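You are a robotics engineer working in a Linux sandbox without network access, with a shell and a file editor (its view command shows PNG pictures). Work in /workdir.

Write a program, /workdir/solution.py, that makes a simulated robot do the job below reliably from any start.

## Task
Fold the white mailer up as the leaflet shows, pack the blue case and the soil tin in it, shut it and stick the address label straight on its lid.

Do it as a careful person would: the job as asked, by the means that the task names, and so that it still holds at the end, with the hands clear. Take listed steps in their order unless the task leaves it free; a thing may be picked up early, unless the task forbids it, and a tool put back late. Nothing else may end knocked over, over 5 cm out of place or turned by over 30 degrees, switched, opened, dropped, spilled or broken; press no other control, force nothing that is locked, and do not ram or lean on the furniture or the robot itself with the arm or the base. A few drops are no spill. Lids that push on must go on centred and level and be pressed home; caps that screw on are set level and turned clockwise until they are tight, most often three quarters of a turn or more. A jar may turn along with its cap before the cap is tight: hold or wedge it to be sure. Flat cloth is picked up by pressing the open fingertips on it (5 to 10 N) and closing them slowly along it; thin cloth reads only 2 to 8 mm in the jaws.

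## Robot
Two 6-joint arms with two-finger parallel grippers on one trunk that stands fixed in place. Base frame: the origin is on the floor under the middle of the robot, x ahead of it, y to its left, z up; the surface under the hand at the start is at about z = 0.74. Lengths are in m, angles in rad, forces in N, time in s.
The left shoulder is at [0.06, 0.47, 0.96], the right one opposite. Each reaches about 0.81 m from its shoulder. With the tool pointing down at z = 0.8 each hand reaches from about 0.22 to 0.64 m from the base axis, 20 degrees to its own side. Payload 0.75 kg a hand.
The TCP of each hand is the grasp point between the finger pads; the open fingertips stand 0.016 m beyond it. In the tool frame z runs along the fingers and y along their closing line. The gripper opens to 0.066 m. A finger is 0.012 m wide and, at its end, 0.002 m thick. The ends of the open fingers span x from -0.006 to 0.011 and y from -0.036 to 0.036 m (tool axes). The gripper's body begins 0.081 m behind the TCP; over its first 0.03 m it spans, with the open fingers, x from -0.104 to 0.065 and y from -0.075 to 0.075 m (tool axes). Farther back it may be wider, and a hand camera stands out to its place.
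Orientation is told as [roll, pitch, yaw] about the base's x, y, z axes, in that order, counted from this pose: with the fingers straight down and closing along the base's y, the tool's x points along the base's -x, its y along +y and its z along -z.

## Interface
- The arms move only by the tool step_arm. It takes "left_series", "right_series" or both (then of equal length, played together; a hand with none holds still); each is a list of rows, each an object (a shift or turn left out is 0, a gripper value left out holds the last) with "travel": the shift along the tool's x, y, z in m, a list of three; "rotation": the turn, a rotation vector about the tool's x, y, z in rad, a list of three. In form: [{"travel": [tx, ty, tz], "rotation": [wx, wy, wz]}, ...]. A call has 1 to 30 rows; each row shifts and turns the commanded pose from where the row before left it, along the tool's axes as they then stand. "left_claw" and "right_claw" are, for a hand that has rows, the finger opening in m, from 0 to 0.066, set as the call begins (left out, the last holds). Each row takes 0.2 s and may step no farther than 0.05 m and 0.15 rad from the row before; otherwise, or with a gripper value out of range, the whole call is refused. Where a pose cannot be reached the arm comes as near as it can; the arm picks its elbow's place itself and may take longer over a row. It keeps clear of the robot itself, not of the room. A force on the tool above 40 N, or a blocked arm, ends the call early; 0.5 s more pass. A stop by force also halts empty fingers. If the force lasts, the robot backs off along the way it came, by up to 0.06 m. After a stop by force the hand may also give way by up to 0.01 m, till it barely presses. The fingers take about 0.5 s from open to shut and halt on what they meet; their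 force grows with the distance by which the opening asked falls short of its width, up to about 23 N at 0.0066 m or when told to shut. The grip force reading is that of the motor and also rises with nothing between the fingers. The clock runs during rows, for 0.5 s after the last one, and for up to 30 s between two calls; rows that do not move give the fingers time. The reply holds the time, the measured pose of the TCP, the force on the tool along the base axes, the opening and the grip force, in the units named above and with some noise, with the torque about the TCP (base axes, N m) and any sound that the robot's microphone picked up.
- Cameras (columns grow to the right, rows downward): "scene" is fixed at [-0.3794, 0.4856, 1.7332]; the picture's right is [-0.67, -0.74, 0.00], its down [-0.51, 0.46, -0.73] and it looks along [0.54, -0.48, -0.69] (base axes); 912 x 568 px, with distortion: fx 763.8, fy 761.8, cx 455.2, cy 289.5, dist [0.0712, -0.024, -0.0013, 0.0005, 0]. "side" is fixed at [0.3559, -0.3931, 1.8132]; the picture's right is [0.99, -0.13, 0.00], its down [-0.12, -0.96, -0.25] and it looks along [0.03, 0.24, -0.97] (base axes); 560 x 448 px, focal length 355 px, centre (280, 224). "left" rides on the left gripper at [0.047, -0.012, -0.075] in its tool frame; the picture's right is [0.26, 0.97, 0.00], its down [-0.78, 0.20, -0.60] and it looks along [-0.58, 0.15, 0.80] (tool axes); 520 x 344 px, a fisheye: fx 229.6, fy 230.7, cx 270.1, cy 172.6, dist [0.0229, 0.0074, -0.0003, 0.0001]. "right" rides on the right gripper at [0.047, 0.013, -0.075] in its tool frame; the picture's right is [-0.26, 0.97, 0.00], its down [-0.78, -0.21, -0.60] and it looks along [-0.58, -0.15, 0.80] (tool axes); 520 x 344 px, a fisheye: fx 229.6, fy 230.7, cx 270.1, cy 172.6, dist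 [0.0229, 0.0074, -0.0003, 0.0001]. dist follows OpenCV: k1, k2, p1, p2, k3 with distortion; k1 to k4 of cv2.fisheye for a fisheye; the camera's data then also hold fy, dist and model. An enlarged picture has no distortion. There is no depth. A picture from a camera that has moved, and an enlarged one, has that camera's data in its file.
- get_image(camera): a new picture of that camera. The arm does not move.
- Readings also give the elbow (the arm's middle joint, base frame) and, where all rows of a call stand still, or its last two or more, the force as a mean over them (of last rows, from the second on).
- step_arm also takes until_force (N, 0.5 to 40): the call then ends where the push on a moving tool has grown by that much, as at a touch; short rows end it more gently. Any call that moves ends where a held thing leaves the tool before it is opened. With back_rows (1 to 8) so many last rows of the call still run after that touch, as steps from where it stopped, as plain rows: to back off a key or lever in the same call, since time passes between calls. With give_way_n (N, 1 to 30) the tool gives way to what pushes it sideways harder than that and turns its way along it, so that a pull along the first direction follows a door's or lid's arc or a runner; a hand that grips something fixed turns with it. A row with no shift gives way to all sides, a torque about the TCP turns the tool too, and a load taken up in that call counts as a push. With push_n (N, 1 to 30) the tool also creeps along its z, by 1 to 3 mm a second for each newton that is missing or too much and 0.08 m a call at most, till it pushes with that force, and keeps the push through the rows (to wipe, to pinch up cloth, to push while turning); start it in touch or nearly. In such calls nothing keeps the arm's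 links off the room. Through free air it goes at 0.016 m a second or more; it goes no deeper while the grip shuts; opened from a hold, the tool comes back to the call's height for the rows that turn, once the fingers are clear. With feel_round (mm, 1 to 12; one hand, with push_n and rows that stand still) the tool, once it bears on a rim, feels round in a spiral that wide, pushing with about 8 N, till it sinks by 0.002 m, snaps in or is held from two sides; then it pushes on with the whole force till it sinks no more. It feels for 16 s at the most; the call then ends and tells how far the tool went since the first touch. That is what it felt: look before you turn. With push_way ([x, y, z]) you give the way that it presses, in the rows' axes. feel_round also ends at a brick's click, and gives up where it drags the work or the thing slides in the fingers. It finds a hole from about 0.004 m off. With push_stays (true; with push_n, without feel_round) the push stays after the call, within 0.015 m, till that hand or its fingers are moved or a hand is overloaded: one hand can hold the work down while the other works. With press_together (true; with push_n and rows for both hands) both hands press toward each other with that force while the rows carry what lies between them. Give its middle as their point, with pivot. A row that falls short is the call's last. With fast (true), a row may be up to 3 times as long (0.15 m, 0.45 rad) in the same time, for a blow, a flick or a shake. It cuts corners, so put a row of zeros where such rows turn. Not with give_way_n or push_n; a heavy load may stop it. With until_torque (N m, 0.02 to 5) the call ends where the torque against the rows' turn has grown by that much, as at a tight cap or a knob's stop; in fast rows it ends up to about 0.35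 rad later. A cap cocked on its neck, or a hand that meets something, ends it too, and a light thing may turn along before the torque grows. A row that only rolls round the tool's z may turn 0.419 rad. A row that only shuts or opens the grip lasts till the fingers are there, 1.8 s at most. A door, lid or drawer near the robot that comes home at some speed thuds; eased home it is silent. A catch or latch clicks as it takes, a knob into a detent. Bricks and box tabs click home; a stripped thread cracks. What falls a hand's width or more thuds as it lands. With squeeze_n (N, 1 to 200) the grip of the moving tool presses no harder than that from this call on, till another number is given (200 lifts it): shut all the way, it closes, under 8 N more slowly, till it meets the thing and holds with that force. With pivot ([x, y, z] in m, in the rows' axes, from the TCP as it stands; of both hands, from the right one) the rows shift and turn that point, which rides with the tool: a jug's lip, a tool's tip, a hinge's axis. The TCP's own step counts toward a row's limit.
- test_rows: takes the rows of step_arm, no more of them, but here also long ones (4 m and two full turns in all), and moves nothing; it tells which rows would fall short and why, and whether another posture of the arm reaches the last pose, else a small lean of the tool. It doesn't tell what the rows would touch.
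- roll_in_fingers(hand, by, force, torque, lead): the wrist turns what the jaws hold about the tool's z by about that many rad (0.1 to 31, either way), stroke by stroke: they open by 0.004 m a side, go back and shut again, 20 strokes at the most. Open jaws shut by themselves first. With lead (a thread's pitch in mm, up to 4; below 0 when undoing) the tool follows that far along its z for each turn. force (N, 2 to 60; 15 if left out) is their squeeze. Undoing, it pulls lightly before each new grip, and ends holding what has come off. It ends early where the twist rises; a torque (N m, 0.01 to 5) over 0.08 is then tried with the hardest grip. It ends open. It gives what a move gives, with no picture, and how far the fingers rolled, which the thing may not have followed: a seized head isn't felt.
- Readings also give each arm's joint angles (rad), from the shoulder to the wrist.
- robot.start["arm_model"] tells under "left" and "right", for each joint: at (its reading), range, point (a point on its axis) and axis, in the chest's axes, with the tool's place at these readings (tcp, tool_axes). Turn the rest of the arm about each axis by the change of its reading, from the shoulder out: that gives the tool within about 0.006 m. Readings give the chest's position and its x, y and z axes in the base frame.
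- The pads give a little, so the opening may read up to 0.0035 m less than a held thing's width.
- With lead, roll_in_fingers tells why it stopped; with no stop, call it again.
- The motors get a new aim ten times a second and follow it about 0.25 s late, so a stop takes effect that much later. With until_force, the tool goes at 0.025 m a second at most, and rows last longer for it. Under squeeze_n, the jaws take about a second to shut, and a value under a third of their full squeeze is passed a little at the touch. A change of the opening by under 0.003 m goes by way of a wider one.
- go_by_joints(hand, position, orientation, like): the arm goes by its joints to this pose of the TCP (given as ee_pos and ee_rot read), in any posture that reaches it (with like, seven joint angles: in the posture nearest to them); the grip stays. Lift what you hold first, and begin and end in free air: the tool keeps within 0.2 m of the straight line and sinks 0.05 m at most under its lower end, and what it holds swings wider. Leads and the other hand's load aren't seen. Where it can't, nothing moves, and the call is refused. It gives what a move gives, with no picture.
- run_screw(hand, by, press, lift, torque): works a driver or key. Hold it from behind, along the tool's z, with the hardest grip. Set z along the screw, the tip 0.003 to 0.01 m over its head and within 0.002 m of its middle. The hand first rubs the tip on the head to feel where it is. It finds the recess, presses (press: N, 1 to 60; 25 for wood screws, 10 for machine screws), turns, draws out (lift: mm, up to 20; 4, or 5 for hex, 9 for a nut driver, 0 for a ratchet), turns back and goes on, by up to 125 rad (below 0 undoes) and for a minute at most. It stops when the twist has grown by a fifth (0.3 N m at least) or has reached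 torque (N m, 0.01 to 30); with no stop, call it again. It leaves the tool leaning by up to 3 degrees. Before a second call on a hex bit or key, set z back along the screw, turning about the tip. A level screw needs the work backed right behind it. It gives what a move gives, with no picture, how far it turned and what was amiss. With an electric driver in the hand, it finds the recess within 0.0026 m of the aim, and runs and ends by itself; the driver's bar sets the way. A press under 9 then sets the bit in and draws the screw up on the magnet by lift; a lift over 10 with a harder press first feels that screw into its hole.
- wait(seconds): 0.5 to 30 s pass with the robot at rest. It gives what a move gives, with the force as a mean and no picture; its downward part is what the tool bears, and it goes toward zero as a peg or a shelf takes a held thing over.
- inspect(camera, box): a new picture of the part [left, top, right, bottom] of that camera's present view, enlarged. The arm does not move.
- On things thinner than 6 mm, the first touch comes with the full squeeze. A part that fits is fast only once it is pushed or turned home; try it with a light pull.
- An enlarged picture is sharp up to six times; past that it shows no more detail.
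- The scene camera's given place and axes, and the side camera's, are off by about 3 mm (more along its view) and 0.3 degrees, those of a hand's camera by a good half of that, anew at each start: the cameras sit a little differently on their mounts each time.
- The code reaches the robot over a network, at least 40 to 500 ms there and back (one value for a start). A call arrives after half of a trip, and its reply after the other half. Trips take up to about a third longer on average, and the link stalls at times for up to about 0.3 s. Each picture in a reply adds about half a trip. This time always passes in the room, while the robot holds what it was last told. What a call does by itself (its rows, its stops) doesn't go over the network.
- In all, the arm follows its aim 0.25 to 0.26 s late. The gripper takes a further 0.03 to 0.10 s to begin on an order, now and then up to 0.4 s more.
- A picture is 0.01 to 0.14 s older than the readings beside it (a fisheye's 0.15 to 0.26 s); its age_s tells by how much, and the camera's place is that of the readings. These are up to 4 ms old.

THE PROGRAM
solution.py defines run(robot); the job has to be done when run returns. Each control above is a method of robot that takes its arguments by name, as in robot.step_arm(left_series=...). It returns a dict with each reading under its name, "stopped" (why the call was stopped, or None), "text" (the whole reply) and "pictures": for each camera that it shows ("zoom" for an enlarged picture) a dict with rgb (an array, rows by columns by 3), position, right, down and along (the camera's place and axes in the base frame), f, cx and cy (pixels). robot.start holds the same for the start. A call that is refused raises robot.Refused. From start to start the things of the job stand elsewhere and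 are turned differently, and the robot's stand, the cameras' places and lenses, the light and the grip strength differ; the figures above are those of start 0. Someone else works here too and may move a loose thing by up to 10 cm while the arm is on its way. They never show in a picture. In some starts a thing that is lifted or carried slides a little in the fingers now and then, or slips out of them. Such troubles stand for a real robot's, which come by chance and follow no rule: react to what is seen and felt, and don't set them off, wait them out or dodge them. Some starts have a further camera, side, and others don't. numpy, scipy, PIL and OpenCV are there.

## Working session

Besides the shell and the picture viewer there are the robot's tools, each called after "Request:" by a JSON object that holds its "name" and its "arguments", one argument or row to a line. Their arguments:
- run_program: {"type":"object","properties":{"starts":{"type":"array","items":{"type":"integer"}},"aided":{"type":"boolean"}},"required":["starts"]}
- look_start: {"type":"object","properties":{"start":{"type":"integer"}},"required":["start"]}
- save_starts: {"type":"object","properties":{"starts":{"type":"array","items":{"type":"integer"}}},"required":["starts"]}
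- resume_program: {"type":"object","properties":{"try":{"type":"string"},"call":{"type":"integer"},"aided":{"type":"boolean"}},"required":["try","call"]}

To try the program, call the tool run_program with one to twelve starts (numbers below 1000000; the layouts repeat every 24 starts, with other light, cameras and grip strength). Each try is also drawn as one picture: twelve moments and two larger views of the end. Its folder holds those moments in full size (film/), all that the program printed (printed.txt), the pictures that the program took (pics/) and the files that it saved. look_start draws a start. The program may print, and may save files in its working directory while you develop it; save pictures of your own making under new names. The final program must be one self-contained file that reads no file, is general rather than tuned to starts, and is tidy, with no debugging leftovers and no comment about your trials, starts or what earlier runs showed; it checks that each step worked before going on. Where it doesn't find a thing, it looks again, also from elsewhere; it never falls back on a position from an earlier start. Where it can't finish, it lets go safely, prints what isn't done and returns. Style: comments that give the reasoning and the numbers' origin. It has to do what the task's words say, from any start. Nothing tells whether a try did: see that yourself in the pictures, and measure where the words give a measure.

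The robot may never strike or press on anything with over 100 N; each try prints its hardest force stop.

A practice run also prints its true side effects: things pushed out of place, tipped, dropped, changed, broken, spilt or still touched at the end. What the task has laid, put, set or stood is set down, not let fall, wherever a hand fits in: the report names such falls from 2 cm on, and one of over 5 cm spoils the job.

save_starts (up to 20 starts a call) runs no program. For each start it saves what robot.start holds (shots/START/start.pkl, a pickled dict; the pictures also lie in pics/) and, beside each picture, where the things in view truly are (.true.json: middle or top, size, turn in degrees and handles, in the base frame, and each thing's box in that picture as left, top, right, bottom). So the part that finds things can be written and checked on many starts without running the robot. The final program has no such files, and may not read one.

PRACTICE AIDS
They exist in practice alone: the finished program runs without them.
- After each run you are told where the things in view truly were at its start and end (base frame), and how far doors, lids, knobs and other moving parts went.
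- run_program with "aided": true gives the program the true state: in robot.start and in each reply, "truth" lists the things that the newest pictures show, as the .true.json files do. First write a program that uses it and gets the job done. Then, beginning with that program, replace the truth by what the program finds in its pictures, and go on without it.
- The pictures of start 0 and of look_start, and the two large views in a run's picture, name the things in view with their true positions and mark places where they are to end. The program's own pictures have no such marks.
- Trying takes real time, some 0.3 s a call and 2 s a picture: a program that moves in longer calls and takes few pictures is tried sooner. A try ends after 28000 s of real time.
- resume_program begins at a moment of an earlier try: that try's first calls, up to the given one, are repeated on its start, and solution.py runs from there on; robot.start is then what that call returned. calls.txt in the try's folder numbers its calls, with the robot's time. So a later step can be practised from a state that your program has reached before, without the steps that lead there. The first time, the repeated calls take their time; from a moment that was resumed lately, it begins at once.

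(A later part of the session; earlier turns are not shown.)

```bash
cd /workdir; cat src/p5*.py
```

```text
# ---------------------------------------------------------------------------------------------
# Motion
# ---------------------------------------------------------------------------------------------

class Ground:
    """How high things may stand on and round the table, on a grid in the room."""

    CELL, CORNER, SIZE = 5.0, np.array([50.0, -750.0]), (170, 300)

    def __init__(self):
        self.cells = np.c_[self.CORNER + self.CELL * grid(*map(np.arange, self.SIZE)), np.zeros(np.prod(self.SIZE))]
        self.table = np.ones(self.SIZE, np.uint8)
        self.settle(self.unseen())

    def unseen(self):
        """What is not known to be free counts as low in the hands' reach, and as tall beyond it."""
        return np.where(self.cells[:, 0] > 620, 330.0, 85.0)

    def carve(self, views, mailer, case, label):
        """A cell is free if it shows green in some picture, lies under the blank or is off the table."""
        free = cKDTree(mailer.points()).query(self.cells, distance_upper_bound=8)[0] < 8
        for view in views:
            near = np.linalg.norm(self.cells - view.pose().p, axis=1) < (450 if view.camera.hand else np.inf)
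            free |= near & (view.sample(self.cells, view.green)[0] > 0.6)
        free, speck = free.reshape(self.SIZE).astype(np.uint8), np.ones((3, 3))
        _, patches = cv2.connectedComponents(cv2.morphologyEx(free, cv2.MORPH_OPEN, speck))
        largest = patches == 1 + np.bincount(patches.ravel())[1:].argmax()
        self.table = cv2.fillConvexPoly(np.zeros_like(free), cv2.convexHull(cv2.findNonZero(largest.astype(np.uint8))), 1)
        taken = cv2.erode(self.table, speck, iterations=3) & (1 - free)
        taken = cv2.morphologyEx(taken, cv2.MORPH_OPEN, speck, iterations=3).ravel()
        heights = np.where(np.linalg.norm(self.cells - case.frame.p, axis=1) < 155, BOARD + case.size[2], self.unseen())
        # The feeder is a block 120 mm square, with its middle 41 mm behind the label's.
        feeder = np.abs(label.frame.inverse()(self.cells)[:, :2] - (0, 41)).max(1)
        self.settle(np.where(feeder < 100, FEEDER * (feeder < 60), taken * heights))

    def settle(self, heights):
        """Takes over heights, adds the robot's own plate, and widens all by a margin of 10 mm."""
        heights = np.where(self.cells[:, 0] < 162, np.maximum(heights, 100), heights)
        self.heights = cv2.dilate(heights.reshape(self.SIZE), cv2.getStructuringElement(cv2.MORPH_ELLIPSE, (5, 5)))

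    def cell(self, points):
        cell = np.clip(np.rint((points[..., :2] - self.CORNER) / self.CELL).astype(int), 0, np.subtract(self.SIZE, 1))
        return cell[..., 0], cell[..., 1]

    def above(self, points):
        """How far points lie over what may stand there."""
        return points[..., 2] - self.heights[self.cell(points)]


class Slipped(Setback):
    """What the hand held has left it."""


Load = namedtuple("Load", "hand thing taken points")        # the hand's pose on taking it; points in its frame


class Rig:
    """The hands and the cameras. Moves are given in `frame`, which is mostly the mailer's."""

    def __init__(self, robot):
        self.robot, self.frame = robot, Pose()
        self.hands = {s: Hand(robot.start, s) for s in SIDES}
        self.cameras = {hand.name: Camera(hand) for hand in self.hands.values()}
        self.wide = {}      # the fixed cameras' whole pictures
        for name, picture in robot.start["pictures"].items():
            if name not in self.cameras:
                self.cameras[name] = Camera()
                self.wide[name] = View(picture, self.cameras[name])
        self.ground = Ground()
        self.mailer = Shape(mailer_panels(), CARD, x=380)
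        self.case, self.tin, self.label = loose_things()
        self.load = None
        self.clicks = self.attempt = 0
        self.squared = self.wiped = False

    def goal(self, hand):
        return self.frame.inverse() @ hand.goal

    def where(self, hand):
        return self.frame.inverse() @ hand.pose()

    def go(self, *moves, step=30, swing=6.3, hold=0, **options):
        """Moves the hands together along straight lines: `step` mm and `swing` degrees a row."""
        paths = {}
        for move in moves:
            path = [move.hand.goal]
            for pose in move.poses:
                path += path[-1].line(self.frame @ pose, step, swing)
            paths[move] = stack(path)
        count = max(1, *(len(path.p) - 1 for path in paths.values()))
        self.follow(paths, np.r_[sweep(0, 1, 1 / (count - 0.5)), np.ones(hold)], **options)

    def follow(self, paths, times, ramp=False, squeeze=None, free=False):
        """Plays paths at the given shares of their length. With `ramp`, pushes change gradually."""
        aims, orders = {}, {"squeeze_n": squeeze} if squeeze else {}
        for (hand, _, claw, push), path in paths.items():
            if hand.leeway(path).min() < min(-5, hand.leeway(path[0]) - 1):
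                raise Setback(f"the {hand.name} hand cannot reach")
            q = np.transpose([np.interp(times, np.linspace(0, 1, len(path.p)), joint) for joint in hand.joints(path).T])
            before, hand.push = hand.push, hand.push if push is None else self.frame.R @ push
            aims[hand] = hand.aims(q, [before + (hand.push - before) * (u if ramp else 1) for u in times])
            hand.goal = path[-1]
            if claw is not None:
                hand.claw, orders[hand.name + "_claw"] = claw, claw / 1e3
        self.play(aims, orders)
        for hand in aims if free else ():
            hand.learn()

    def play(self, aims, orders):
        """Sends the aims as rows, within step_arm's limits of 50 mm, 0.15 rad and 30 rows."""
        rows, at = [], [hand.aim for hand in aims]
        for poses in zip(*aims.values()):
            count = max(len(a.line(b, 45, 8.4)) for a, b in zip(at, poses))
            rows += zip(*[[Pose(a.p + u * (b.p - a.p), a.R @ rotation(u * rotvec(a.R.T @ b.R)))
                           for u in np.arange(1, count + 1) / count] for a, b in zip(at, poses)])
            at = poses
        for first in range(0, len(rows), 30):
            for hand, poses in zip(aims, zip(*rows[first:first + 30])):
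                steps = [(a @ Pose(-TIP)).inverse() @ b @ Pose(-TIP) for a, b in zip((hand.aim,) + poses, poses)]
                orders[hand.name + "_series"] = [dict(travel=list(s.p / 1e3), rotation=list(rotvec(s.R))) for s in steps]
                hand.aim = poses[-1]
            try:
                reply = self.note(self.robot.step_arm(**orders))
            except self.robot.Refused as refusal:
                reply = dict(self.note(self.robot.wait(seconds=0.5)), stopped=str(refusal))
            stop = reply["stopped"] or next((line for line in reply["text"].splitlines()
                                             if "out of reach" in line or "would meet" in line), None)
            if stop and "held thing" in stop and not self.load:
                # Card that slides off a fingertip ends the call too, and does no harm.
                done = first + int(re.search(r"row (\d+)", stop)[1]) - 1
                for hand in aims:
                    hand.aim, hand.aim_known = hand.told, False
                return self.play(dict(zip(aims, zip(*rows[min(done, len(rows) - 1):]))), orders)
            if stop:
                for hand in aims:
                    hand.rest()
                raise (Slipped if "held thing" in stop else Setback)(stop)

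    def note(self, reply):
        for hand in self.hands.values():
            hand.read(reply)
        self.clicks += sum(line.count("click") for line in reply["text"].splitlines() if "heard" in line)
        return reply

    def wait(self, seconds):
        self.note(self.robot.wait(seconds=seconds))

    def arrive(self, *moves, within=1.5, **options):
        """A move through free air, corrected until the hands truly stand at its end."""
        self.go(*moves, free=True, **options)
        for _ in range(2):
            late = [move.hand for move in moves if np.linalg.norm(move.hand.pose().p - move.hand.goal.p) > within]
            if late:
                self.go(*[hand.to() for hand in late], free=True, hold=1)

    def fly(self, hand, pose, claw=None):
        """Takes a hand to a pose by its joints, the shortest way that keeps clear of everything."""
        other, start, end = self.hands[-hand.side], hand.goal, self.frame @ pose
        body = np.vstack([gripper_points(hand.gap)[::2], gripper_points(hand.gap if claw is None else claw)[1::2],
                          self.load.points if self.load and self.load.hand is hand else ZERO])
        things = cKDTree(np.vstack([self.mailer.points(), other.pose()(gripper_points(other.gap))]))
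        routes = [[]] + [via for h in (50, 100, 170) for via in ([start + h * Z], [end + h * Z], [start + h * Z, end + h * Z])]
        routes += [[start + h * Z, self.parking(hand), end + h * Z] for h in (0, 60, 130)]
        best = (-np.inf, None)
        for via in routes:
            if via and hand.leeway(stack(via)).min() < 0:
                continue
            path = self.joint_path(hand, stack([start, *via, end]))
            points = path(body)
            gaps = np.minimum(things.query(points, distance_upper_bound=30)[0], self.ground.above(points)).min(1)
            # 20 mm allow for the arm's lag and sag; less will do near ends that lie nearer themselves.
            need = np.minimum.reduce([gaps[i] + 0.25 * np.linalg.norm(path.p - path.p[i], axis=1) for i in (0, -1)])
            spare = (gaps - np.minimum(need, 20)).min()
            if spare > best[0]:
                best = (spare, path)
            if spare > -2:
                break
        rows = int(np.ceil((len(best[1].p) - 1) / 2))
        times = np.r_[np.arange(1, rows), rows - 0.4, rows - 0.1, rows] / rows        # easing out
        self.follow({hand.to(claw=claw, push=ZERO): best[1]}, times, free=True)
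        if not hand.aim_known:
            self.take_aim(hand, hand.aim)

    def take_aim(self, hand, pose):
        """Rows are relative, so only a move by the joints makes sure where the robot aims."""
        tcp = pose @ Pose(-TIP)
        try:
            reply = self.robot.go_by_joints(hand=hand.name, position=list((tcp.p + TABLE) / 1e3), like=hand.posture,
                                            orientation=list(Rotation.from_matrix(tcp.R @ DOWN).as_euler("xyz")))
        except self.robot.Refused:
            return
        if self.note(reply)["stopped"]:
            hand.rest()
        else:
            hand.aim, hand.aim_known = pose, True

    @staticmethod
    def joint_path(hand, corners):
        """Poses half a row apart, with the joints moving evenly and resting at each corner."""
        corners, q = hand.joints(corners), []
        for a, b in zip(corners, corners[1:]):
            rough = hand.chain(np.linspace(a, b, 9))[0]
            turns = np.linalg.norm(rotvec(np.swapaxes(rough.R[1:], 1, 2) @ rough.R[:-1]), axis=1)
            rows = 8 * max(np.linalg.norm(np.diff(rough.p, axis=0), axis=1).max() / 40, turns.max() / 0.135)
            q += [a] + list(np.linspace(a, b, 2 * int(rows) + 3))
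        return hand.chain(np.array(q))[0]

    @staticmethod
    def parking(hand):
        """Out to the hand's own side, high over the low things and out of the cameras' way."""
        return Pose((330, -350 * hand.side, 190), tool(-Z, Y, X))

    def park(self, hand):
        self.fly(hand, self.frame.inverse() @ self.parking(hand), claw=66)

    def withdraw(self):
        """Takes the hands that are over the mailer out to their sides, where they hide little."""
        for s, hand in self.hands.items():
            at = self.goal(hand)
            aside = Pose((210 * s, np.clip(at.p[1], -20, 20), 170), at.R)
            if s * at.p[0] < 200 or at.p[2] < 120:
                if hand.leeway(self.frame @ aside) > 5 and at.R[2, 2] < -0.8 and self.frame.R[1, 0] < -0.7:
                    self.fly(hand, aside)
                else:
                    self.park(hand)

    def picture(self, name):
        return View(self.robot.get_image(camera=name)["pictures"][name], self.cameras[name])

    def zoom(self, name, points):
        """An enlarged picture of what lies round some points, or None if they are out of view."""
        wide = self.wide[name]
        pixels, size = wide.pixels(points), np.array(wide.rgb.shape[1::-1])
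        low, high = np.clip([pixels.min(0) - 25, pixels.max(0) + 25], 0, size).astype(int)
        if (high - low).min() < 20:
            return None
        reply = self.robot.inspect(camera=name, box=[*low.tolist(), *high.tolist()])
        return View(reply["pictures"]["zoom"], self.cameras[name])



    def look(self, *creases, hands=()):
        """Measures the mailer's place and some creases. In doubt, all cameras search farther round."""
        views = [self.zoom("scene", self.mailer.points())] + [self.picture(hand.name) for hand in hands]
        for span in (0, 140):
            views = [view for view in views if view]
            mailer = locate(views, self.mailer, span, 40) if span else self.mailer.but({})
            spreads = dict(x=15, y=15, yaw=5)
            fit(views, mailer, spreads, (15, 8, 4))
            for crease in creases:
                scan(views, mailer, crease)
            fit(views, mailer, {**spreads, **dict.fromkeys(creases, 5)}, (6, 4, 3))
            found, shown = agreement(views, mailer)
            if found > max(0.45 * shown, 30):
                self.mailer, self.frame = mailer, mailer.frame()
                return
            views = views[:1] + [self.picture(name) for name in self.cameras]
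        raise Setback("the mailer is not to be seen where it was")

    def approach(self, *moves, creases=()):
        """Flies hands to poses just short of the mailer and looks again: it may have been moved."""
        before = self.frame
        for move in moves:
            self.fly(move.hand, move.poses[0], move.claw)
        self.look(*creases, hands=[move.hand for move in moves])
        self.require(np.abs((before.inverse() @ self.frame)(100 * np.eye(3)) - 100 * np.eye(3)).max() < 15,
                     "the mailer has moved")
        self.arrive(*moves)

    def expect(self, angles):
        self.mailer = self.mailer.but(angles)

    def require(self, condition, trouble):
        if not condition:
            raise Setback(trouble)
```

```bash
cd /workdir; cat src/p6*.py
```

```text
# ---------------------------------------------------------------------------------------------
# Folding the tray. Places are in the mailer's frame and follow from the blank's outline.
# ---------------------------------------------------------------------------------------------

# A flap that lies on the table: the place on its crease where it is worked, the way and the
# distance to its edge, the side for the gripper's bulky mount, and the way the hand may slant.
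Flap = namedtuple("Flap", "name hinge out length bulk aside")
FRONT = {s: Flap("front", np.array([42 * s, -59, 1.5]), -Y, 58.3, s * X, s * X) for s in SIDES}
BACK_EAR = {s: Flap(("back ear", s), np.array([90 * s, 82, 1.5]), s * X, 56.3, Y, -Y) for s in SIDES}
INNER = {s: Flap(("inner", s), np.array([158 * s, 0, 1.5]), s * X, 58.0, Y, -Y) for s in SIDES}


def lean(side, out=0, forward=0, closing=X, bulk=-Y):
    """Tool axes for fingers that point down, with the hand leaning out to its side and forward."""
    return turn(X, forward) @ turn(Y, side * out) @ tool(-Z, closing, bulk)


def on(rig, panel, point, angles=None):
    """A panel's frame at a point of it, as it stands or with some creases at other angles."""
    return rig.mailer.but(angles or {}).folds()[panel] @ Pose(point)


def hover(move, height=70):
    return move.hand.to(move.poses[0] + height * Z, claw=move.claw)


def press(rig, *moves):
    """Down onto the card: quickly to 8 mm over it, then gently until the hands push as told."""
    rig.go(*[hover(move, 8) for move in moves])
    rig.go(*moves, step=4, hold=1)


def lift(rig, *hands, height=75):
    rig.go(*[hand.to(rig.goal(hand) + 10 * Z, rig.goal(hand) + height * Z, push=ZERO) for hand in hands])


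def grasp(rig, *moves):
    """Along the fingers onto the card, and shut."""
    rig.go(*[move.hand.to(*move.poses) for move in moves], step=18)
    rig.go(*[move.hand.to(claw=0) for move in moves], hold=3, squeeze=200)
    # The pads give, so 3 mm of card read about 1.8 mm and empty jaws 0.
    rig.require(all(move.hand.gap > 0.8 for move in moves), "the fingers missed the card")


def holding(rig, side, x, y, gap):
    """A crease is stronger than the blank is heavy, so the idle hand pins the floor to the table."""
    R = lean(side, 27, closing=Y, bulk=side * X)
    return rig.hands[side].to(fingertip((x, y, CARD), R, ZERO, gap), claw=gap, push=-12 * Z)


def across(flap, tilt, slant):
    """Tool axes with the jaws across a flap, leaning toward its edge and, off the mount, along it."""
    return turn(np.cross(Z, flap.out), tilt) @ turn(np.cross(Z, flap.aside), slant) @ tool(-Z, flap.out, flap.bulk)


def prise(rig, side, flap, slant=0):
    """Lifts a flap's edge off the table, where no finger gets under it.

    One fingertip presses just inside the crease. The other pinches the 3 mm edge against it, and
    the hand tips over the pressing one. A tilt of 2.4 degrees over the 68 mm between the tips puts
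    the second just over the table; further tries vary it. The flap comes to rest about 10 mm up.
    """
    hand = rig.hands[side]
    tilt = 2.4 + (0, -0.7, 0.7, -1.4)[rig.attempt % 4]
    heel = flap.hinge + (flap.length - 63) * flap.out + 1.5 * Z

    def at(gap, raised=0):
        return fingertip(heel, across(flap, tilt - raised, slant * raised / 36), -flap.out, gap)

    rig.approach(hand.to(at(66) + 40 * Z, claw=66))
    rig.go(hand.to(at(66) + 4 * Z), step=12)
    rig.go(hand.to(at(66), push=-11 * Z), step=2, hold=1)
    rig.go(hand.to(at(57), claw=40), step=2, hold=4, squeeze=6.5)     # harder, the flap would buckle
    rig.go(hand.to(*[at(57, raised) for raised in sweep(0, 36, 6)]))
    caught = hand.gap > 46
    rig.go(hand.to(at(57, 36) + 3 * Z, claw=min(hand.gap + 8, 66), push=ZERO), hold=1, squeeze=200)
    rig.go(hand.to(at(57, 36).back(25) + 13 * Z, at(66) + 55 * Z), step=15)
    rig.require(caught, "the edge slipped from the fingertip")
    rig.expect({flap.name: 10})


def fold_over(rig, flap, holder, most, dwell, slant=0, last_tilt=25, stiffness=0):
    """Gets a fingertip under a prised flap and sweeps it over to the angle `most`.

    `stiffness` is the crease's, in N mm per degree of its elastic bend. The soft arms are told the
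    force that this gives, and the holder most of its counterpart, so that the blank stays put.
    """
    hand, radius = rig.hands[-holder.hand.side], flap.length - 13

    def at(angle, gap, beyond=0):
        # Up to 60 degrees the tip keeps 9 mm inside the flap's edge and 11 mm under it.
        place = flap.length * polar(flap.out, Z, angle) + (beyond - 9) * flap.out - 11 * Z
        place = flap.hinge + (place if angle <= 60 else radius * polar(flap.out, Z, angle) + beyond * flap.out)
        tilt = np.interp(angle, (90, most), (10, last_tilt))
        return fingertip(np.maximum(place, (-np.inf, -np.inf, 1.5)), across(flap, tilt, slant), flap.out, gap)

    def push(poses, angle, gap, share=1, **options):
        force = share * stiffness * (9 + 0.42 * angle) / radius * polar(Z, -flap.out, angle)
        rig.go(hand.to(*poses, claw=gap, push=force), holder.hand.to(push=holder.push - 0.6 * force * (1, 1, 0)),
               ramp=True, **options)

    first = np.clip(rig.mailer[flap.name], 10, 80)
    rig.approach(hover(holder), hand.to(at(first, 50, 16) + 60 * Z, claw=50))
    press(rig, holder)
    press(rig, hand.to(at(first, 50, 16)))
    if first < 50:
        push([at(a, 50) for a in (first, *sweep(first, 50, 10))], 50, 50, step=9)
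    push([at(a, 50) for a in sweep(max(first, 50), 90, 10)], 90, 50, step=9)
    # Past upright the jaws narrow, to keep the leading finger off the floor.
    push([at(a, 26) for a in (95, *sweep(95, 125, 12))], 125, 26, step=12)
    push([at(a, 26) for a in sweep(125, most, 10)], most, 26, step=10, hold=2)
    if dwell:
        rig.wait(dwell)
    push([at(a, 26) for a in sweep(most, 75, 15)], 75, 26, share=0, step=18)
    rig.expect({flap.name: 84})
    rig.go(hand.to(at(75, 26, 12) + 40 * Z))
    lift(rig, holder.hand)


def fold_back_ear(rig, s):
    holder = rig.hands[-s].to(Pose((-72 * s, 20, 3.5), lean(-s, 22, bulk=Y)), claw=0, push=-9 * Z)
    fold_over(rig, BACK_EAR[s], holder, most=165, dwell=0)


def fold_front(rig, s):
    """The ears' roots meet the floor at 144 degrees; a long dwell makes up for the smaller bend."""
    fold_over(rig, FRONT[s], holding(rig, -s, -40 * s, 16, 10), most=138, dwell=15, slant=12, last_tilt=14, stiffness=4.9)


def fold_front_ear(rig, s):
    """A push would only tip the standing wall, so the ear is gripped from above and twisted in."""
    hand, holder, first = rig.hands[s], holding(rig, -s, -25 * s, 50, 30), rig.mailer["front ear", s]

    def at(angle):
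        return about(np.array([90 * s, -62, 0]), Z, s * angle) @ Pose((132 * s, -62, 36), tool(-Z, Y, s * X))

    rig.approach(hover(holder), hand.to(at(first) + 50 * Z, claw=30))
    press(rig, holder)
    grasp(rig, hand.to(at(first)))
    rig.go(hand.to(*[at(a) for a in sweep(first, 150, 7.5)]), swing=8, hold=15)
    rig.go(hand.to(*[at(a) for a in sweep(150, 88, 7.8)]), swing=8)
    rig.go(hand.to(claw=20), hold=1)
    rig.expect({("front ear", s): 85})
    lift(rig, hand, height=55)
    lift(rig, holder.hand, height=100)


def raise_back(rig, s):
    """A hand cranks the back wall up by the ear on its side, and keeps hold of it.

    This wall carries the lid and cannot be overfolded, so it has to be held until the first side
    wall locks it. The hand leans less than the wall turns: past 30 degrees the grip is eased, and
    the ear pivots between the pads.
    """
    hand, ear = rig.hands[s], ("back ear", s)
    holder = rig.hands[-s].to(Pose((-32 * s, 0, 3.5), lean(-s, 17, 10)), claw=0, push=-13 * Z)

    def at(angle):
        forward = min(angle - 8, 19 + 0.1 * angle)
        return (on(rig, ear, (127.5 * s, 97.5, 1.5), {"back": angle, ear: 83})
                @ Pose(R=turn(Y, 90 * s) @ lean(s, 0, forward - angle)))

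    def crank(start, end):
        force = 4.6 * polar(Z, -Y, end + 45)        # the crease's 250 N mm on the grip's 54 mm
        rig.go(hand.to(*[at(a) for a in sweep(start, end, 8)], push=force),
               holder.hand.to(push=holder.push - 0.7 * force * Y), step=6, ramp=True)

    angle = max(rig.mailer["back"], 0)
    rig.approach(hover(holder, 85), hand.to(at(angle).back(50), claw=36))
    press(rig, holder)
    grasp(rig, hand.to(at(angle)))
    for end in (12, 30, 60, 88):
        if end == 60:
            rig.go(hand.to(claw=0), squeeze=11, hold=2)
        if end > angle:
            crank(angle, end)
            angle = end
    rig.expect({"back": 87, ear: 84})
    for _ in range(3):
        rig.look("back")
        if abs(rig.mailer["back"] - 87) < 3:
            break
        angle += np.clip(87 - rig.mailer["back"], -10, 10)
        rig.go(hand.to(at(angle)), step=4, hold=1)
    rig.require(78 < rig.mailer["back"] < 96, "the back wall did not come up")
    rig.go(hand.to(claw=0), squeeze=200, hold=2)
    start = rig.goal(holder.hand)
    rig.go(holder.hand.to(start + 10 * Z, start + (-12 * s, -5, 66), start + (-130 * s, -15, 80), push=ZERO))
    # Turned in a little, the ear no longer pivots; it also takes over holding the blank down.
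    rig.go(hand.to(about(np.array([90 * s, 59, 0]), Z, -12 * s) @ rig.goal(hand), push=-6 * Z), hold=2, ramp=True)
    rig.expect({ear: 95})


def roll(rig, s):
    """Rolls a side wall up, over the ears and down again, until its two tabs click into the floor.

    A first sweep with the outer fingertip bends all three creases. In a second, the inner one
    hooks the wall's edge and draws it down while the outer finger backs the wall, and the jaws
    squeeze it upright low down, where they have the most leverage.
    """
    hand, clicks = rig.hands[s], rig.clicks

    def at(x, z, out, toward=0, gap=0, y=-18):
        return fingertip((s * x, y, z), lean(s, out, max(5, 14 + y / 2)), toward * s * X, gap)

    def outer(gap, out, *places):
        return hand.to(*[at(x, z, out, 1, gap) for x, z in places], claw=gap)

    def inner(gap, out, *places):
        return hand.to(*[at(x, z, out, -1, gap) for x, z in places], claw=gap)

    rig.approach(outer(50, 10, (223, 80)))
    press(rig, outer(50, 10, (223, 1.5)))
    rig.go(outer(50, 10, (210, 2), (203, 18), (194, 30), (178, 50)), step=9)
    rig.go(outer(50, 10, (158, 70), (128, 90), (96, 98)), step=14)
    rig.go(outer(32, 20, (78, 97), (62, 88), (50, 72)), step=12, hold=5)
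    rig.go(outer(32, 20, (70, 100), (110, 135), (200, 140)))
    rig.go(inner(66, 20, (160, 125), (155, 82)))
    rig.go(inner(66, 20, (120, 85), (85, 88), (62, 84), (50, 74)), step=12)
    for gap, out, x, z in ((58, 18, 46, 60), (52, 12, 48, 46), (44, 5, 55, 33), (38, 0, 59, 20), (32, 0, 65, 10)):
        rig.go(inner(gap, out, (x, z)), step=7)
    rig.go(hand.to(at(88, 11, 0), claw=0), step=3, hold=2, squeeze=200)
    rig.expect({**rolled_wall(s), ("front ear", s): 90, ("back ear", s): 90, "front": 84})
    # Under a light squeeze the fingers wipe the inner wall down, so that the tabs catch in the slots.
    rig.go(hand.to(claw=0), squeeze=9, hold=1)
    rig.go(hand.to(at(89, 7, 0), push=-12 * Z), step=1, hold=2, ramp=True)
    rig.go(hand.to(at(89, 9, 0), claw=14, push=ZERO), hold=2, squeeze=200)
    rig.go(hand.to(claw=22), hold=1)
    rig.go(hand.to(at(89.5, 72, 0)), step=25)
    for y, force in ((-18, 8), (-31, 12), (15, 12)):
        if rig.clicks < clicks + 2:
            rig.go(hand.to(at(88, 70, 0, y=y), claw=3), hold=1)
            rig.go(hand.to(at(88, 60, 0, y=y), push=-force * Z), step=3, hold=2)
            rig.go(hand.to(at(88, 75, 0, y=y), push=ZERO))


def side_grip(rig, s, forward=5):
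    """Where a hand grips a rolled side wall to hold the tray."""
    return rig.hands[s].to(Pose((89.5 * s, -18, 38), lean(s, 0, forward)), claw=28)


def hold_side(rig, move):
    grasp(rig, move)
    rig.go(move.hand.to(push=-8 * Z), hold=1)


def let_go(rig, hand, gap=28, back=50):
    rig.go(hand.to(claw=gap, push=ZERO), hold=2, squeeze=200)
    rig.go(hand.to(rig.goal(hand).back(back)), step=20)


def open_sides(rig):
    return [s for s in SIDES if rig.mailer["outer", s] < 82]


def roll_first(rig, s):
    raise_back(rig, -s)
    roll(rig, s)
    let_go(rig, rig.hands[-s], back=60)
    rig.expect({"back": 84, ("back ear", -s): 86})


def roll_second(rig):
    s = open_sides(rig)[0]
    holder = side_grip(rig, -s)
    rig.approach(hover(holder, 45))
    hold_side(rig, holder)
    roll(rig, s)
    let_go(rig, holder.hand)
```

```bash
cd /workdir; cat src/p7*.py
```

```text
# ---------------------------------------------------------------------------------------------
# Packing, shutting and labelling
# ---------------------------------------------------------------------------------------------

def find(rig, thing, hands=()):
    """Looks for a loose thing where it was last seen, then farther round with all cameras."""
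    centre = thing.frame.p
    for span in (60, 180):
        views = [rig.zoom(name, centre + block((-span, span), (-span, span), (0, 20))) for name in rig.wide]
        views = [view for view in views if view] + [rig.picture(hand.name) for hand in hands]
        score, frame = spot(views, thing, centre, span, centre[2])
        if score > 0.42:
            if thing is not rig.label:
                frame = spot(views, thing, frame.p, 20, support(rig, frame.p))[1]
            thing.frame = frame
            return
    raise Setback(f"the {thing.name} is not to be seen where it was")


def support(rig, place):
    """The height of what lies under a place: the mailer's floor, the board or the table."""
    if (np.abs(rig.mailer.frame().inverse()(place)[:2]) < (85, 58)).all():
        return CARD
    return BOARD if rig.ground.above(place * (1, 1, 0)) < 0 else 0.0


def berth(rig, thing):
    """Where a thing goes in the tray, and tool axes that can put it there.

    The wings and the tuck flap need the 15 mm along the side and front walls. The case lies in
    front, so that the gripper's rail clears the standing lid; over the tin the hand leans forward.
    """
    if thing is rig.case:
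        return Pose((0, -18, CARD)), [lean(1, out, closing=Y, bulk=s * X) for out in (20, 10, 30) for s in (-1, 1)]
    return Pose((22, 27, CARD)), [lean(1, 0, forward) for forward in (22, 30)]


def choose_grip(rig, thing):
    """The hand's pose on a thing, and relative to it, that is reached best at both ends of the way."""
    hand, (target, axes) = rig.hands[1], berth(rig, thing)
    other = cKDTree((rig.tin if thing is rig.case else rig.case).points())
    tray, options = cKDTree(rig.mailer.points()), []
    for R, yaw, tip in itertools.product(axes, range(0, 360, 15 if thing.round else 180), (0, -12, 12, -24, 24)):
        grip = fingertip(5 * Z, R, ZERO, 0)
        # Tipping the jaws sideways is a last resort; the thing then rights itself between them.
        pose = thing.frame @ flat(0, 0, yaw) @ Pose(abs(tip) / 3 * Z, turn(np.cross(R[:, 1], Z), tip)) @ grip
        body = pose(gripper_points(thing.size[1] + 16))
        room = min(other.query(body)[0].min(), tray.query(body)[0].min(), rig.ground.above(pose(GRIPPER)).min(), 10)
        reach = min(hand.leeway(stack([pose, pose + 70 * Z, rig.frame @ target @ grip + 80 * Z])).min(), 20)
        options.append((reach + 10 * min(reach, 0) + 3 * room - abs(tip), pose, grip))
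    return max(options, key=lambda option: option[0])[1:]


def pick_up(rig, thing):
    """The right hand takes the case or the tin and brings it beside the tray, low over the table."""
    hand = rig.hands[1]
    for _ in range(4):
        seen, pose = thing.frame.p, rig.frame.inverse() @ choose_grip(rig, thing)[0]
        rig.fly(hand, pose + 70 * Z, claw=66)
        find(rig, thing, [hand])
        if np.linalg.norm(thing.frame.p - seen) < 15:
            break
    pose, thing.grip = choose_grip(rig, thing)
    pose = rig.frame.inverse() @ pose
    rig.fly(hand, pose + 35 * Z, claw=min(thing.size[1] + (8 if thing.frame.p[2] == CARD else 24), 66))
    rig.arrive(hand.to())
    rig.go(hand.to(pose), step=12, hold=1)
    rig.go(hand.to(claw=0), hold=4, squeeze=200)
    rig.require(abs(hand.gap + 1.5 - thing.size[1]) < 4, f"the fingers missed the {thing.name}")
    rig.load = Load(hand, thing, hand.goal, hand.goal.inverse()(thing.points()))
    lift(rig, hand, height=30)


def set_down(rig, thing):
    hand, (target, axes) = rig.hands[1], berth(rig, thing)
    pose = target @ (thing.grip or fingertip(5 * Z, axes[0], ZERO, 0))
    rig.approach(hand.to(pose + 80 * Z))
    rig.require(hand.gap > thing.size[1] - 6, f"the {thing.name} has left the fingers")
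    press(rig, hand.to(pose, push=-2 * Z))
    rig.load, thing.frame = None, rig.frame @ target
    rig.go(hand.to(claw=thing.size[1] + 6, push=ZERO), hold=3)
    lift(rig, hand, height=80)


def check_packed(rig, thing):
    if thing.frame.p[2] == CARD:
        hand = rig.hands[1]
        rig.fly(hand, Pose((30, -10, 130), lean(1, 10, 20, bulk=Y)), claw=66)
        find(rig, thing, [hand])
        target = berth(rig, thing)[0]
        thing.placed = (np.abs((rig.frame.inverse() @ thing.frame).p - target.p) < (18, 9, 1)).all()


def crease_tuck(rig):
    """The right hand grips the tuck flap from the side and twists it to 110 degrees."""
    hand, holder, first = rig.hands[1], side_grip(rig, -1, forward=15), rig.mailer["tuck"]

    def at(angle):
        return on(rig, "tuck", (50, 269.5, 1.5), {"tuck": angle}) @ Pose(R=tool(-X, Z, -Y))

    rig.approach(hover(holder, 45), hand.to(at(first).back(60), claw=40), creases=["lid"])
    hold_side(rig, holder)
    grasp(rig, hand.to(at(first)))
    rig.go(hand.to(*[at(a) for a in sweep(first, 110, 7.5)]), swing=8, hold=5)
    rig.go(hand.to(*[at(a) for a in sweep(110, 58, 7.5)]), swing=8)
    rig.expect({"tuck": 54})
    let_go(rig, hand, 24, 70)
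    let_go(rig, holder.hand)


def wing_grip(rig, s, angle):
    """From above and outside, so that the hand clears the lid while it turns the wing in."""
    return (on(rig, ("wing", s), (119.5 * s, 192, 1.5), {("wing", s): angle})
            @ Pose(R=tool(polar(-Y, -s * X, 41), Z, -s * X)))


def crease_wing(rig, s):
    """Twists a wing in as far as the wrist goes, then squeezes it flat on the lid and stays.

    It has to spring back to more than square to slip in beside the side wall. The other hand
    holds the lid meanwhile, and is told the counterpart of the push.
    """
    hand, other, wing = rig.hands[s], rig.hands[-s], ("wing", s)
    if rig.mailer[wing] < 45:
        grasp(rig, hand.to(wing_grip(rig, s, rig.mailer[wing])))
        rig.go(hand.to(*[wing_grip(rig, s, a) for a in sweep(rig.mailer[wing], 108, 7.5)]), swing=8, hold=8)
        rig.go(hand.to(*[wing_grip(rig, s, a) for a in sweep(108, 58, 7.5)]), swing=8)
        rig.expect({wing: 57})
        let_go(rig, hand, 24, 60)
    lid, first = on(rig, "lid", ZERO).R, rig.mailer[wing]

    def axes(yaw):
        return lid @ turn(Y, s * yaw) @ tool(polar(-s * X, -Y, 25), Z, Y)

    def at(angle, gap=42, yaw=12):
        """The front fingertip on the wing's outside; the other finger passes behind the lid."""
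        return Pose(on(rig, wing, (112.5 * s, 179, 0), {wing: angle}).p, axes(yaw)) @ Pose(
            -np.sign(axes(yaw)[:, 1] @ lid[:, 2]) * (gap / 2 + 1) * Y)

    def push(poses, force, gap, **options):
        rig.go(hand.to(*poses, claw=gap, push=-s * force * X), other.to(push=0.8 * s * force * X), ramp=True, **options)

    rig.fly(hand, at(first) + (45 * s, 0, 15), claw=42)
    rig.arrive(hand.to(at(first) + 10 * s * X))
    push([at(a) for a in (first, *sweep(first, 120, 12))], 5, 42, step=7)
    push([at(130, 30, 6)], 5, 30, hold=1)
    push([at(142, 22, 6)], 3, 22, hold=1)
    push([Pose(on(rig, "lid", (52 * s, 179, 4.5)).p, axes(0))], 0, 0, hold=4)
    rig.require(hand.gap > 3.5, "the wing slipped from the fingers")
    rig.expect({wing: 172})
    rig.wait(2)


def crease_wings(rig):
    hands = rig.hands
    grips = {s: wing_grip(rig, s, rig.mailer["wing", s]) for s in SIDES}
    rig.approach(*[hands[s].to(grips[s].back(60), claw=40) for s in SIDES])
    grasp(rig, hands[-1].to(grips[-1]))
    crease_wing(rig, 1)
    if rig.mailer["wing", -1] >= 45:
        let_go(rig, hands[-1], 24, 60)
    crease_wing(rig, -1)
    # The jaws open wide and forward, for the wings spring out between them.
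    front = on(rig, "lid", ZERO).R[:, 2]
    rig.go(*[hand.to(rig.goal(hand) + 22 * front, claw=66, push=ZERO) for hand in hands.values()], hold=2)
    rig.expect({("wing", s): 98 for s in SIDES})
    rig.go(*[hand.to(rig.goal(hand) + 48 * s * X, rig.goal(hand) + (100 * s, 0, 30)) for s, hand in hands.items()], step=20)


def behind_lid(rig, angle, height, off=0):
    """The left fingertips on the lid's outside, `height` above its crease, coming from the left."""
    return Pose(on(rig, "lid", (-32, 117 + height, -off), {"lid": angle}).p, tool((0.72, -0.2, -0.66), (0, -0.85, 0.5), Z))


def crease_lid(rig):
    """A first bend softens the lid's crease, which would otherwise push the tray about."""
    hand, first = rig.hands[-1], rig.mailer["lid"]
    holder = rig.hands[1].to(fingertip((89.5, 10, 60), lean(1, 40, closing=Y, bulk=X), ZERO, 20), claw=20, push=-10 * Z)
    rig.approach(hand.to(behind_lid(rig, first, 50, 30), claw=0), hover(holder, 40))
    press(rig, holder)
    for angle in sweep(first, 50, 25):
        force = 4 * on(rig, "lid", ZERO, {"lid": angle}).R[:, 2]
        rig.go(hand.to(behind_lid(rig, angle, 50), push=force), holder.hand.to(push=holder.push - 0.7 * force * Y),
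               step=6, ramp=True)
    rig.go(hand.to(behind_lid(rig, 20, 50, 15), push=ZERO), holder.hand.to(push=holder.push), step=10, ramp=True)
    rig.expect({"lid": 22})
    rig.go(holder.hand.to(rig.goal(holder.hand) + (10, 0, 15), rig.goal(holder.hand) + (60, 0, 50), push=ZERO))


def shut(rig):
    """The right fingertips steer the tuck flap, and by it the lid, in behind the front wall.

    The left ones follow the lid near its crease, keep the tray from sliding and press it home.
    """
    hand, other = rig.hands[1], rig.hands[-1]
    first, rest = rig.mailer["lid"], rig.mailer["tuck"]

    def flap(lid, tuck):
        return on(rig, "tuck", (-15, 271.5, -2), {"lid": lid, "tuck": tuck}).p

    def force(lid, tuck):
        """The push that balances both creases, at 5.8 N mm per degree of elastic bend."""
        levers = [flap(lid, tuck) - on(rig, name, (0, y, 1.5), {"lid": lid}).p for name, y in (("lid", 117), ("tuck", 231.5))]
        moments = 5.8 * np.array([0.6 * min(lid - first, 9 + 0.42 * lid), tuck - rest])
        return np.r_[0, np.linalg.solve([(-lever[2], lever[1]) for lever in levers], moments)]

    def axes(forward):
        return lean(1, 22 - 0.4 * forward, forward)

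    rig.approach(hand.to(Pose(flap(first, rest) + 40 * Z, axes(5)), claw=0),
                 other.to(behind_lid(rig, first, 25) + (-20, 25, 50), claw=0))
    rig.arrive(hand.to(Pose(flap(first, rest) + 8 * Z, axes(5))), other.to(behind_lid(rig, first, 25, 8)))
    # Each stage: angles of lid and tuck flap to pass through, the right hand's lean, the left one's push.
    for path, forward, backing in (([(first, rest), (first + 8, 62), (first + 14, 75)], 10, 1), ([(48, 88), (54, 97)], 18, 3),
                                   ([(62, 101)], 25, 4), ([(70, 101)], 25, 5), ([(76, 100)], 25, 5)):
        path = [(max(lid, first), max(tuck, rest)) for lid, tuck in path]
        inward = on(rig, "lid", ZERO, {"lid": path[-1][0]}).R[:, 2]
        rig.go(hand.to(*[Pose(flap(*angles), axes(forward)) for angles in path], push=force(*path[-1])),
               other.to(*[behind_lid(rig, lid, 25, 5) for lid, _ in path], push=backing * (inward - 0.3 * Y)),
               step=6, ramp=True)
        rig.expect(dict(zip(("lid", "tuck"), path[-1])))
    start = rig.goal(hand)
    rig.go(hand.to(start + (0, -15, 3), start + (0, -35, 25), push=ZERO),
           other.to(behind_lid(rig, 80, 25), push=(0, -2, -12)), ramp=True, step=8)
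    rig.expect({"lid": 98, "tuck": 82})
    rig.go(other.to(rig.goal(other) + (-60, 0, 80), push=ZERO), hand.to(rig.goal(hand) + (40, 0, 50)))


def square_up(rig):
    """Front and back still lean out by 6 degrees. Pushed upright, they stay by the ears' friction."""
    def at(s, y, z=45):
        return Pose((0, -s * y, z), lean(1, 22, 8) if s > 0 else lean(-1, 28, -10, bulk=Y))

    hands = rig.hands
    rig.approach(*[hand.to(at(s, 85, 100), claw=0) for s, hand in hands.items()])
    rig.arrive(*[hand.to(at(s, 80)) for s, hand in hands.items()])
    rig.go(*[hand.to(at(s, 67), push=8 * s * Y) for s, hand in hands.items()], step=2, hold=4, ramp=True)
    rig.expect({"front": 90, "back": 89, "lid": 93, "tuck": 87})
    rig.go(*[hand.to(at(s, 85, 47), push=ZERO) for s, hand in hands.items()], step=5, ramp=True)
    lift(rig, *hands.values(), height=55)
    rig.squared = True


# The left hand takes the label by the near left corner of the end that stands over the feeder,
# with one finger under it. The fingers point along its width, 30 degrees down.
LABEL_GRIP = Pose((-22, -37, -2), tool(polar(polar(X, Y, 3), -Z, 30), Z, Y))
LID_TOP = 59.5


def fetch_label(rig):
    hand, label = rig.hands[-1], rig.label

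    def at(x=0, y=0, z=0):
        return rig.frame.inverse() @ label.frame @ (LABEL_GRIP + (x, y, z))

    for _ in range(4):
        seen = label.frame.p
        rig.fly(hand, at(-40, 0, 45), claw=22)
        find(rig, label, [hand])
        if np.linalg.norm(label.frame.p - seen) < 15:
            break
    rig.arrive(hand.to(at(-40, 0, 45), at(-35)))
    rig.go(hand.to(at()), step=10, hold=1)
    rig.go(hand.to(claw=0), hold=4, squeeze=200)
    rig.load = Load(hand, label, hand.goal, LABEL_GRIP.inverse()(block((-35, 35), (-43, 43), (-40, 0))))
    rig.go(hand.to(at(0, -10, 10)), step=4)         # peeled toward the free end
    rig.go(hand.to(at(0, -20, 60)), step=8)


def lay_label(rig):
    """The label hangs at 38 degrees. Its low edge touches first, and the hand unrolls it from there."""
    hand = rig.hands[-1]
    holder = rig.hands[1].to(Pose((22, 0, LID_TOP), lean(1, 20, 5)), claw=0, push=-4 * Z)

    def at(x, y, z):
        return LABEL_GRIP + (x + 4, y - 2, z + 2 + LID_TOP)

    rig.approach(hand.to(at(11, 0, 65)), holder.hand.to(holder.poses[0] + (70, 0, 60), claw=0))
    rig.arrive(hand.to(at(11, 0, 50)))
    rig.go(hand.to(at(11, 0, 36), at(6, 0, 25), at(2.5, 0, 15), at(0, 0, 6)), step=4, hold=1)
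    rig.go(hover(holder, 40))
    press(rig, holder)
    rig.load = None
    rig.go(hand.to(at(0, 0, 8), claw=10), hold=2)
    rig.go(hand.to(at(-10, -6, 8), at(-30, -15, 12), at(-60, -15, 40)), step=8)
    lift(rig, holder.hand, height=50)


def check_labelled(rig):
    """The label is as white as the lid; its print shows that it lies there."""
    area = rig.frame(grid(np.arange(-30, 30), np.arange(-38, 38), [LID_TOP]))
    view = rig.zoom("scene", area)
    white = view.sample(area, view.white)[0]
    rig.label.placed = np.mean(white < 0.7 * np.nanpercentile(white, 80)) > 0.04


def wipe_label(rig):
    """Opening the pressed fingers wipes outward from the middle, and does not drag the mailer."""
    hand = rig.hands[-1]
    lanes = [Pose((0, y, LID_TOP), lean(-1, 0, 8)) for y in (0, 12, 24, 36, -12, -24, -36)]
    rig.approach(hand.to(lanes[0] + 40 * Z, claw=0))
    for lane in lanes:
        rig.go(hand.to(lane + 8 * Z, claw=0), hold=2)
        rig.go(hand.to(lane, push=-4 * Z), step=4, hold=1)
        rig.go(hand.to(claw=66), hold=2)
        rig.go(hand.to(lane + 10 * Z, push=ZERO))
    lift(rig, hand, height=40)
    rig.wiped = True
```

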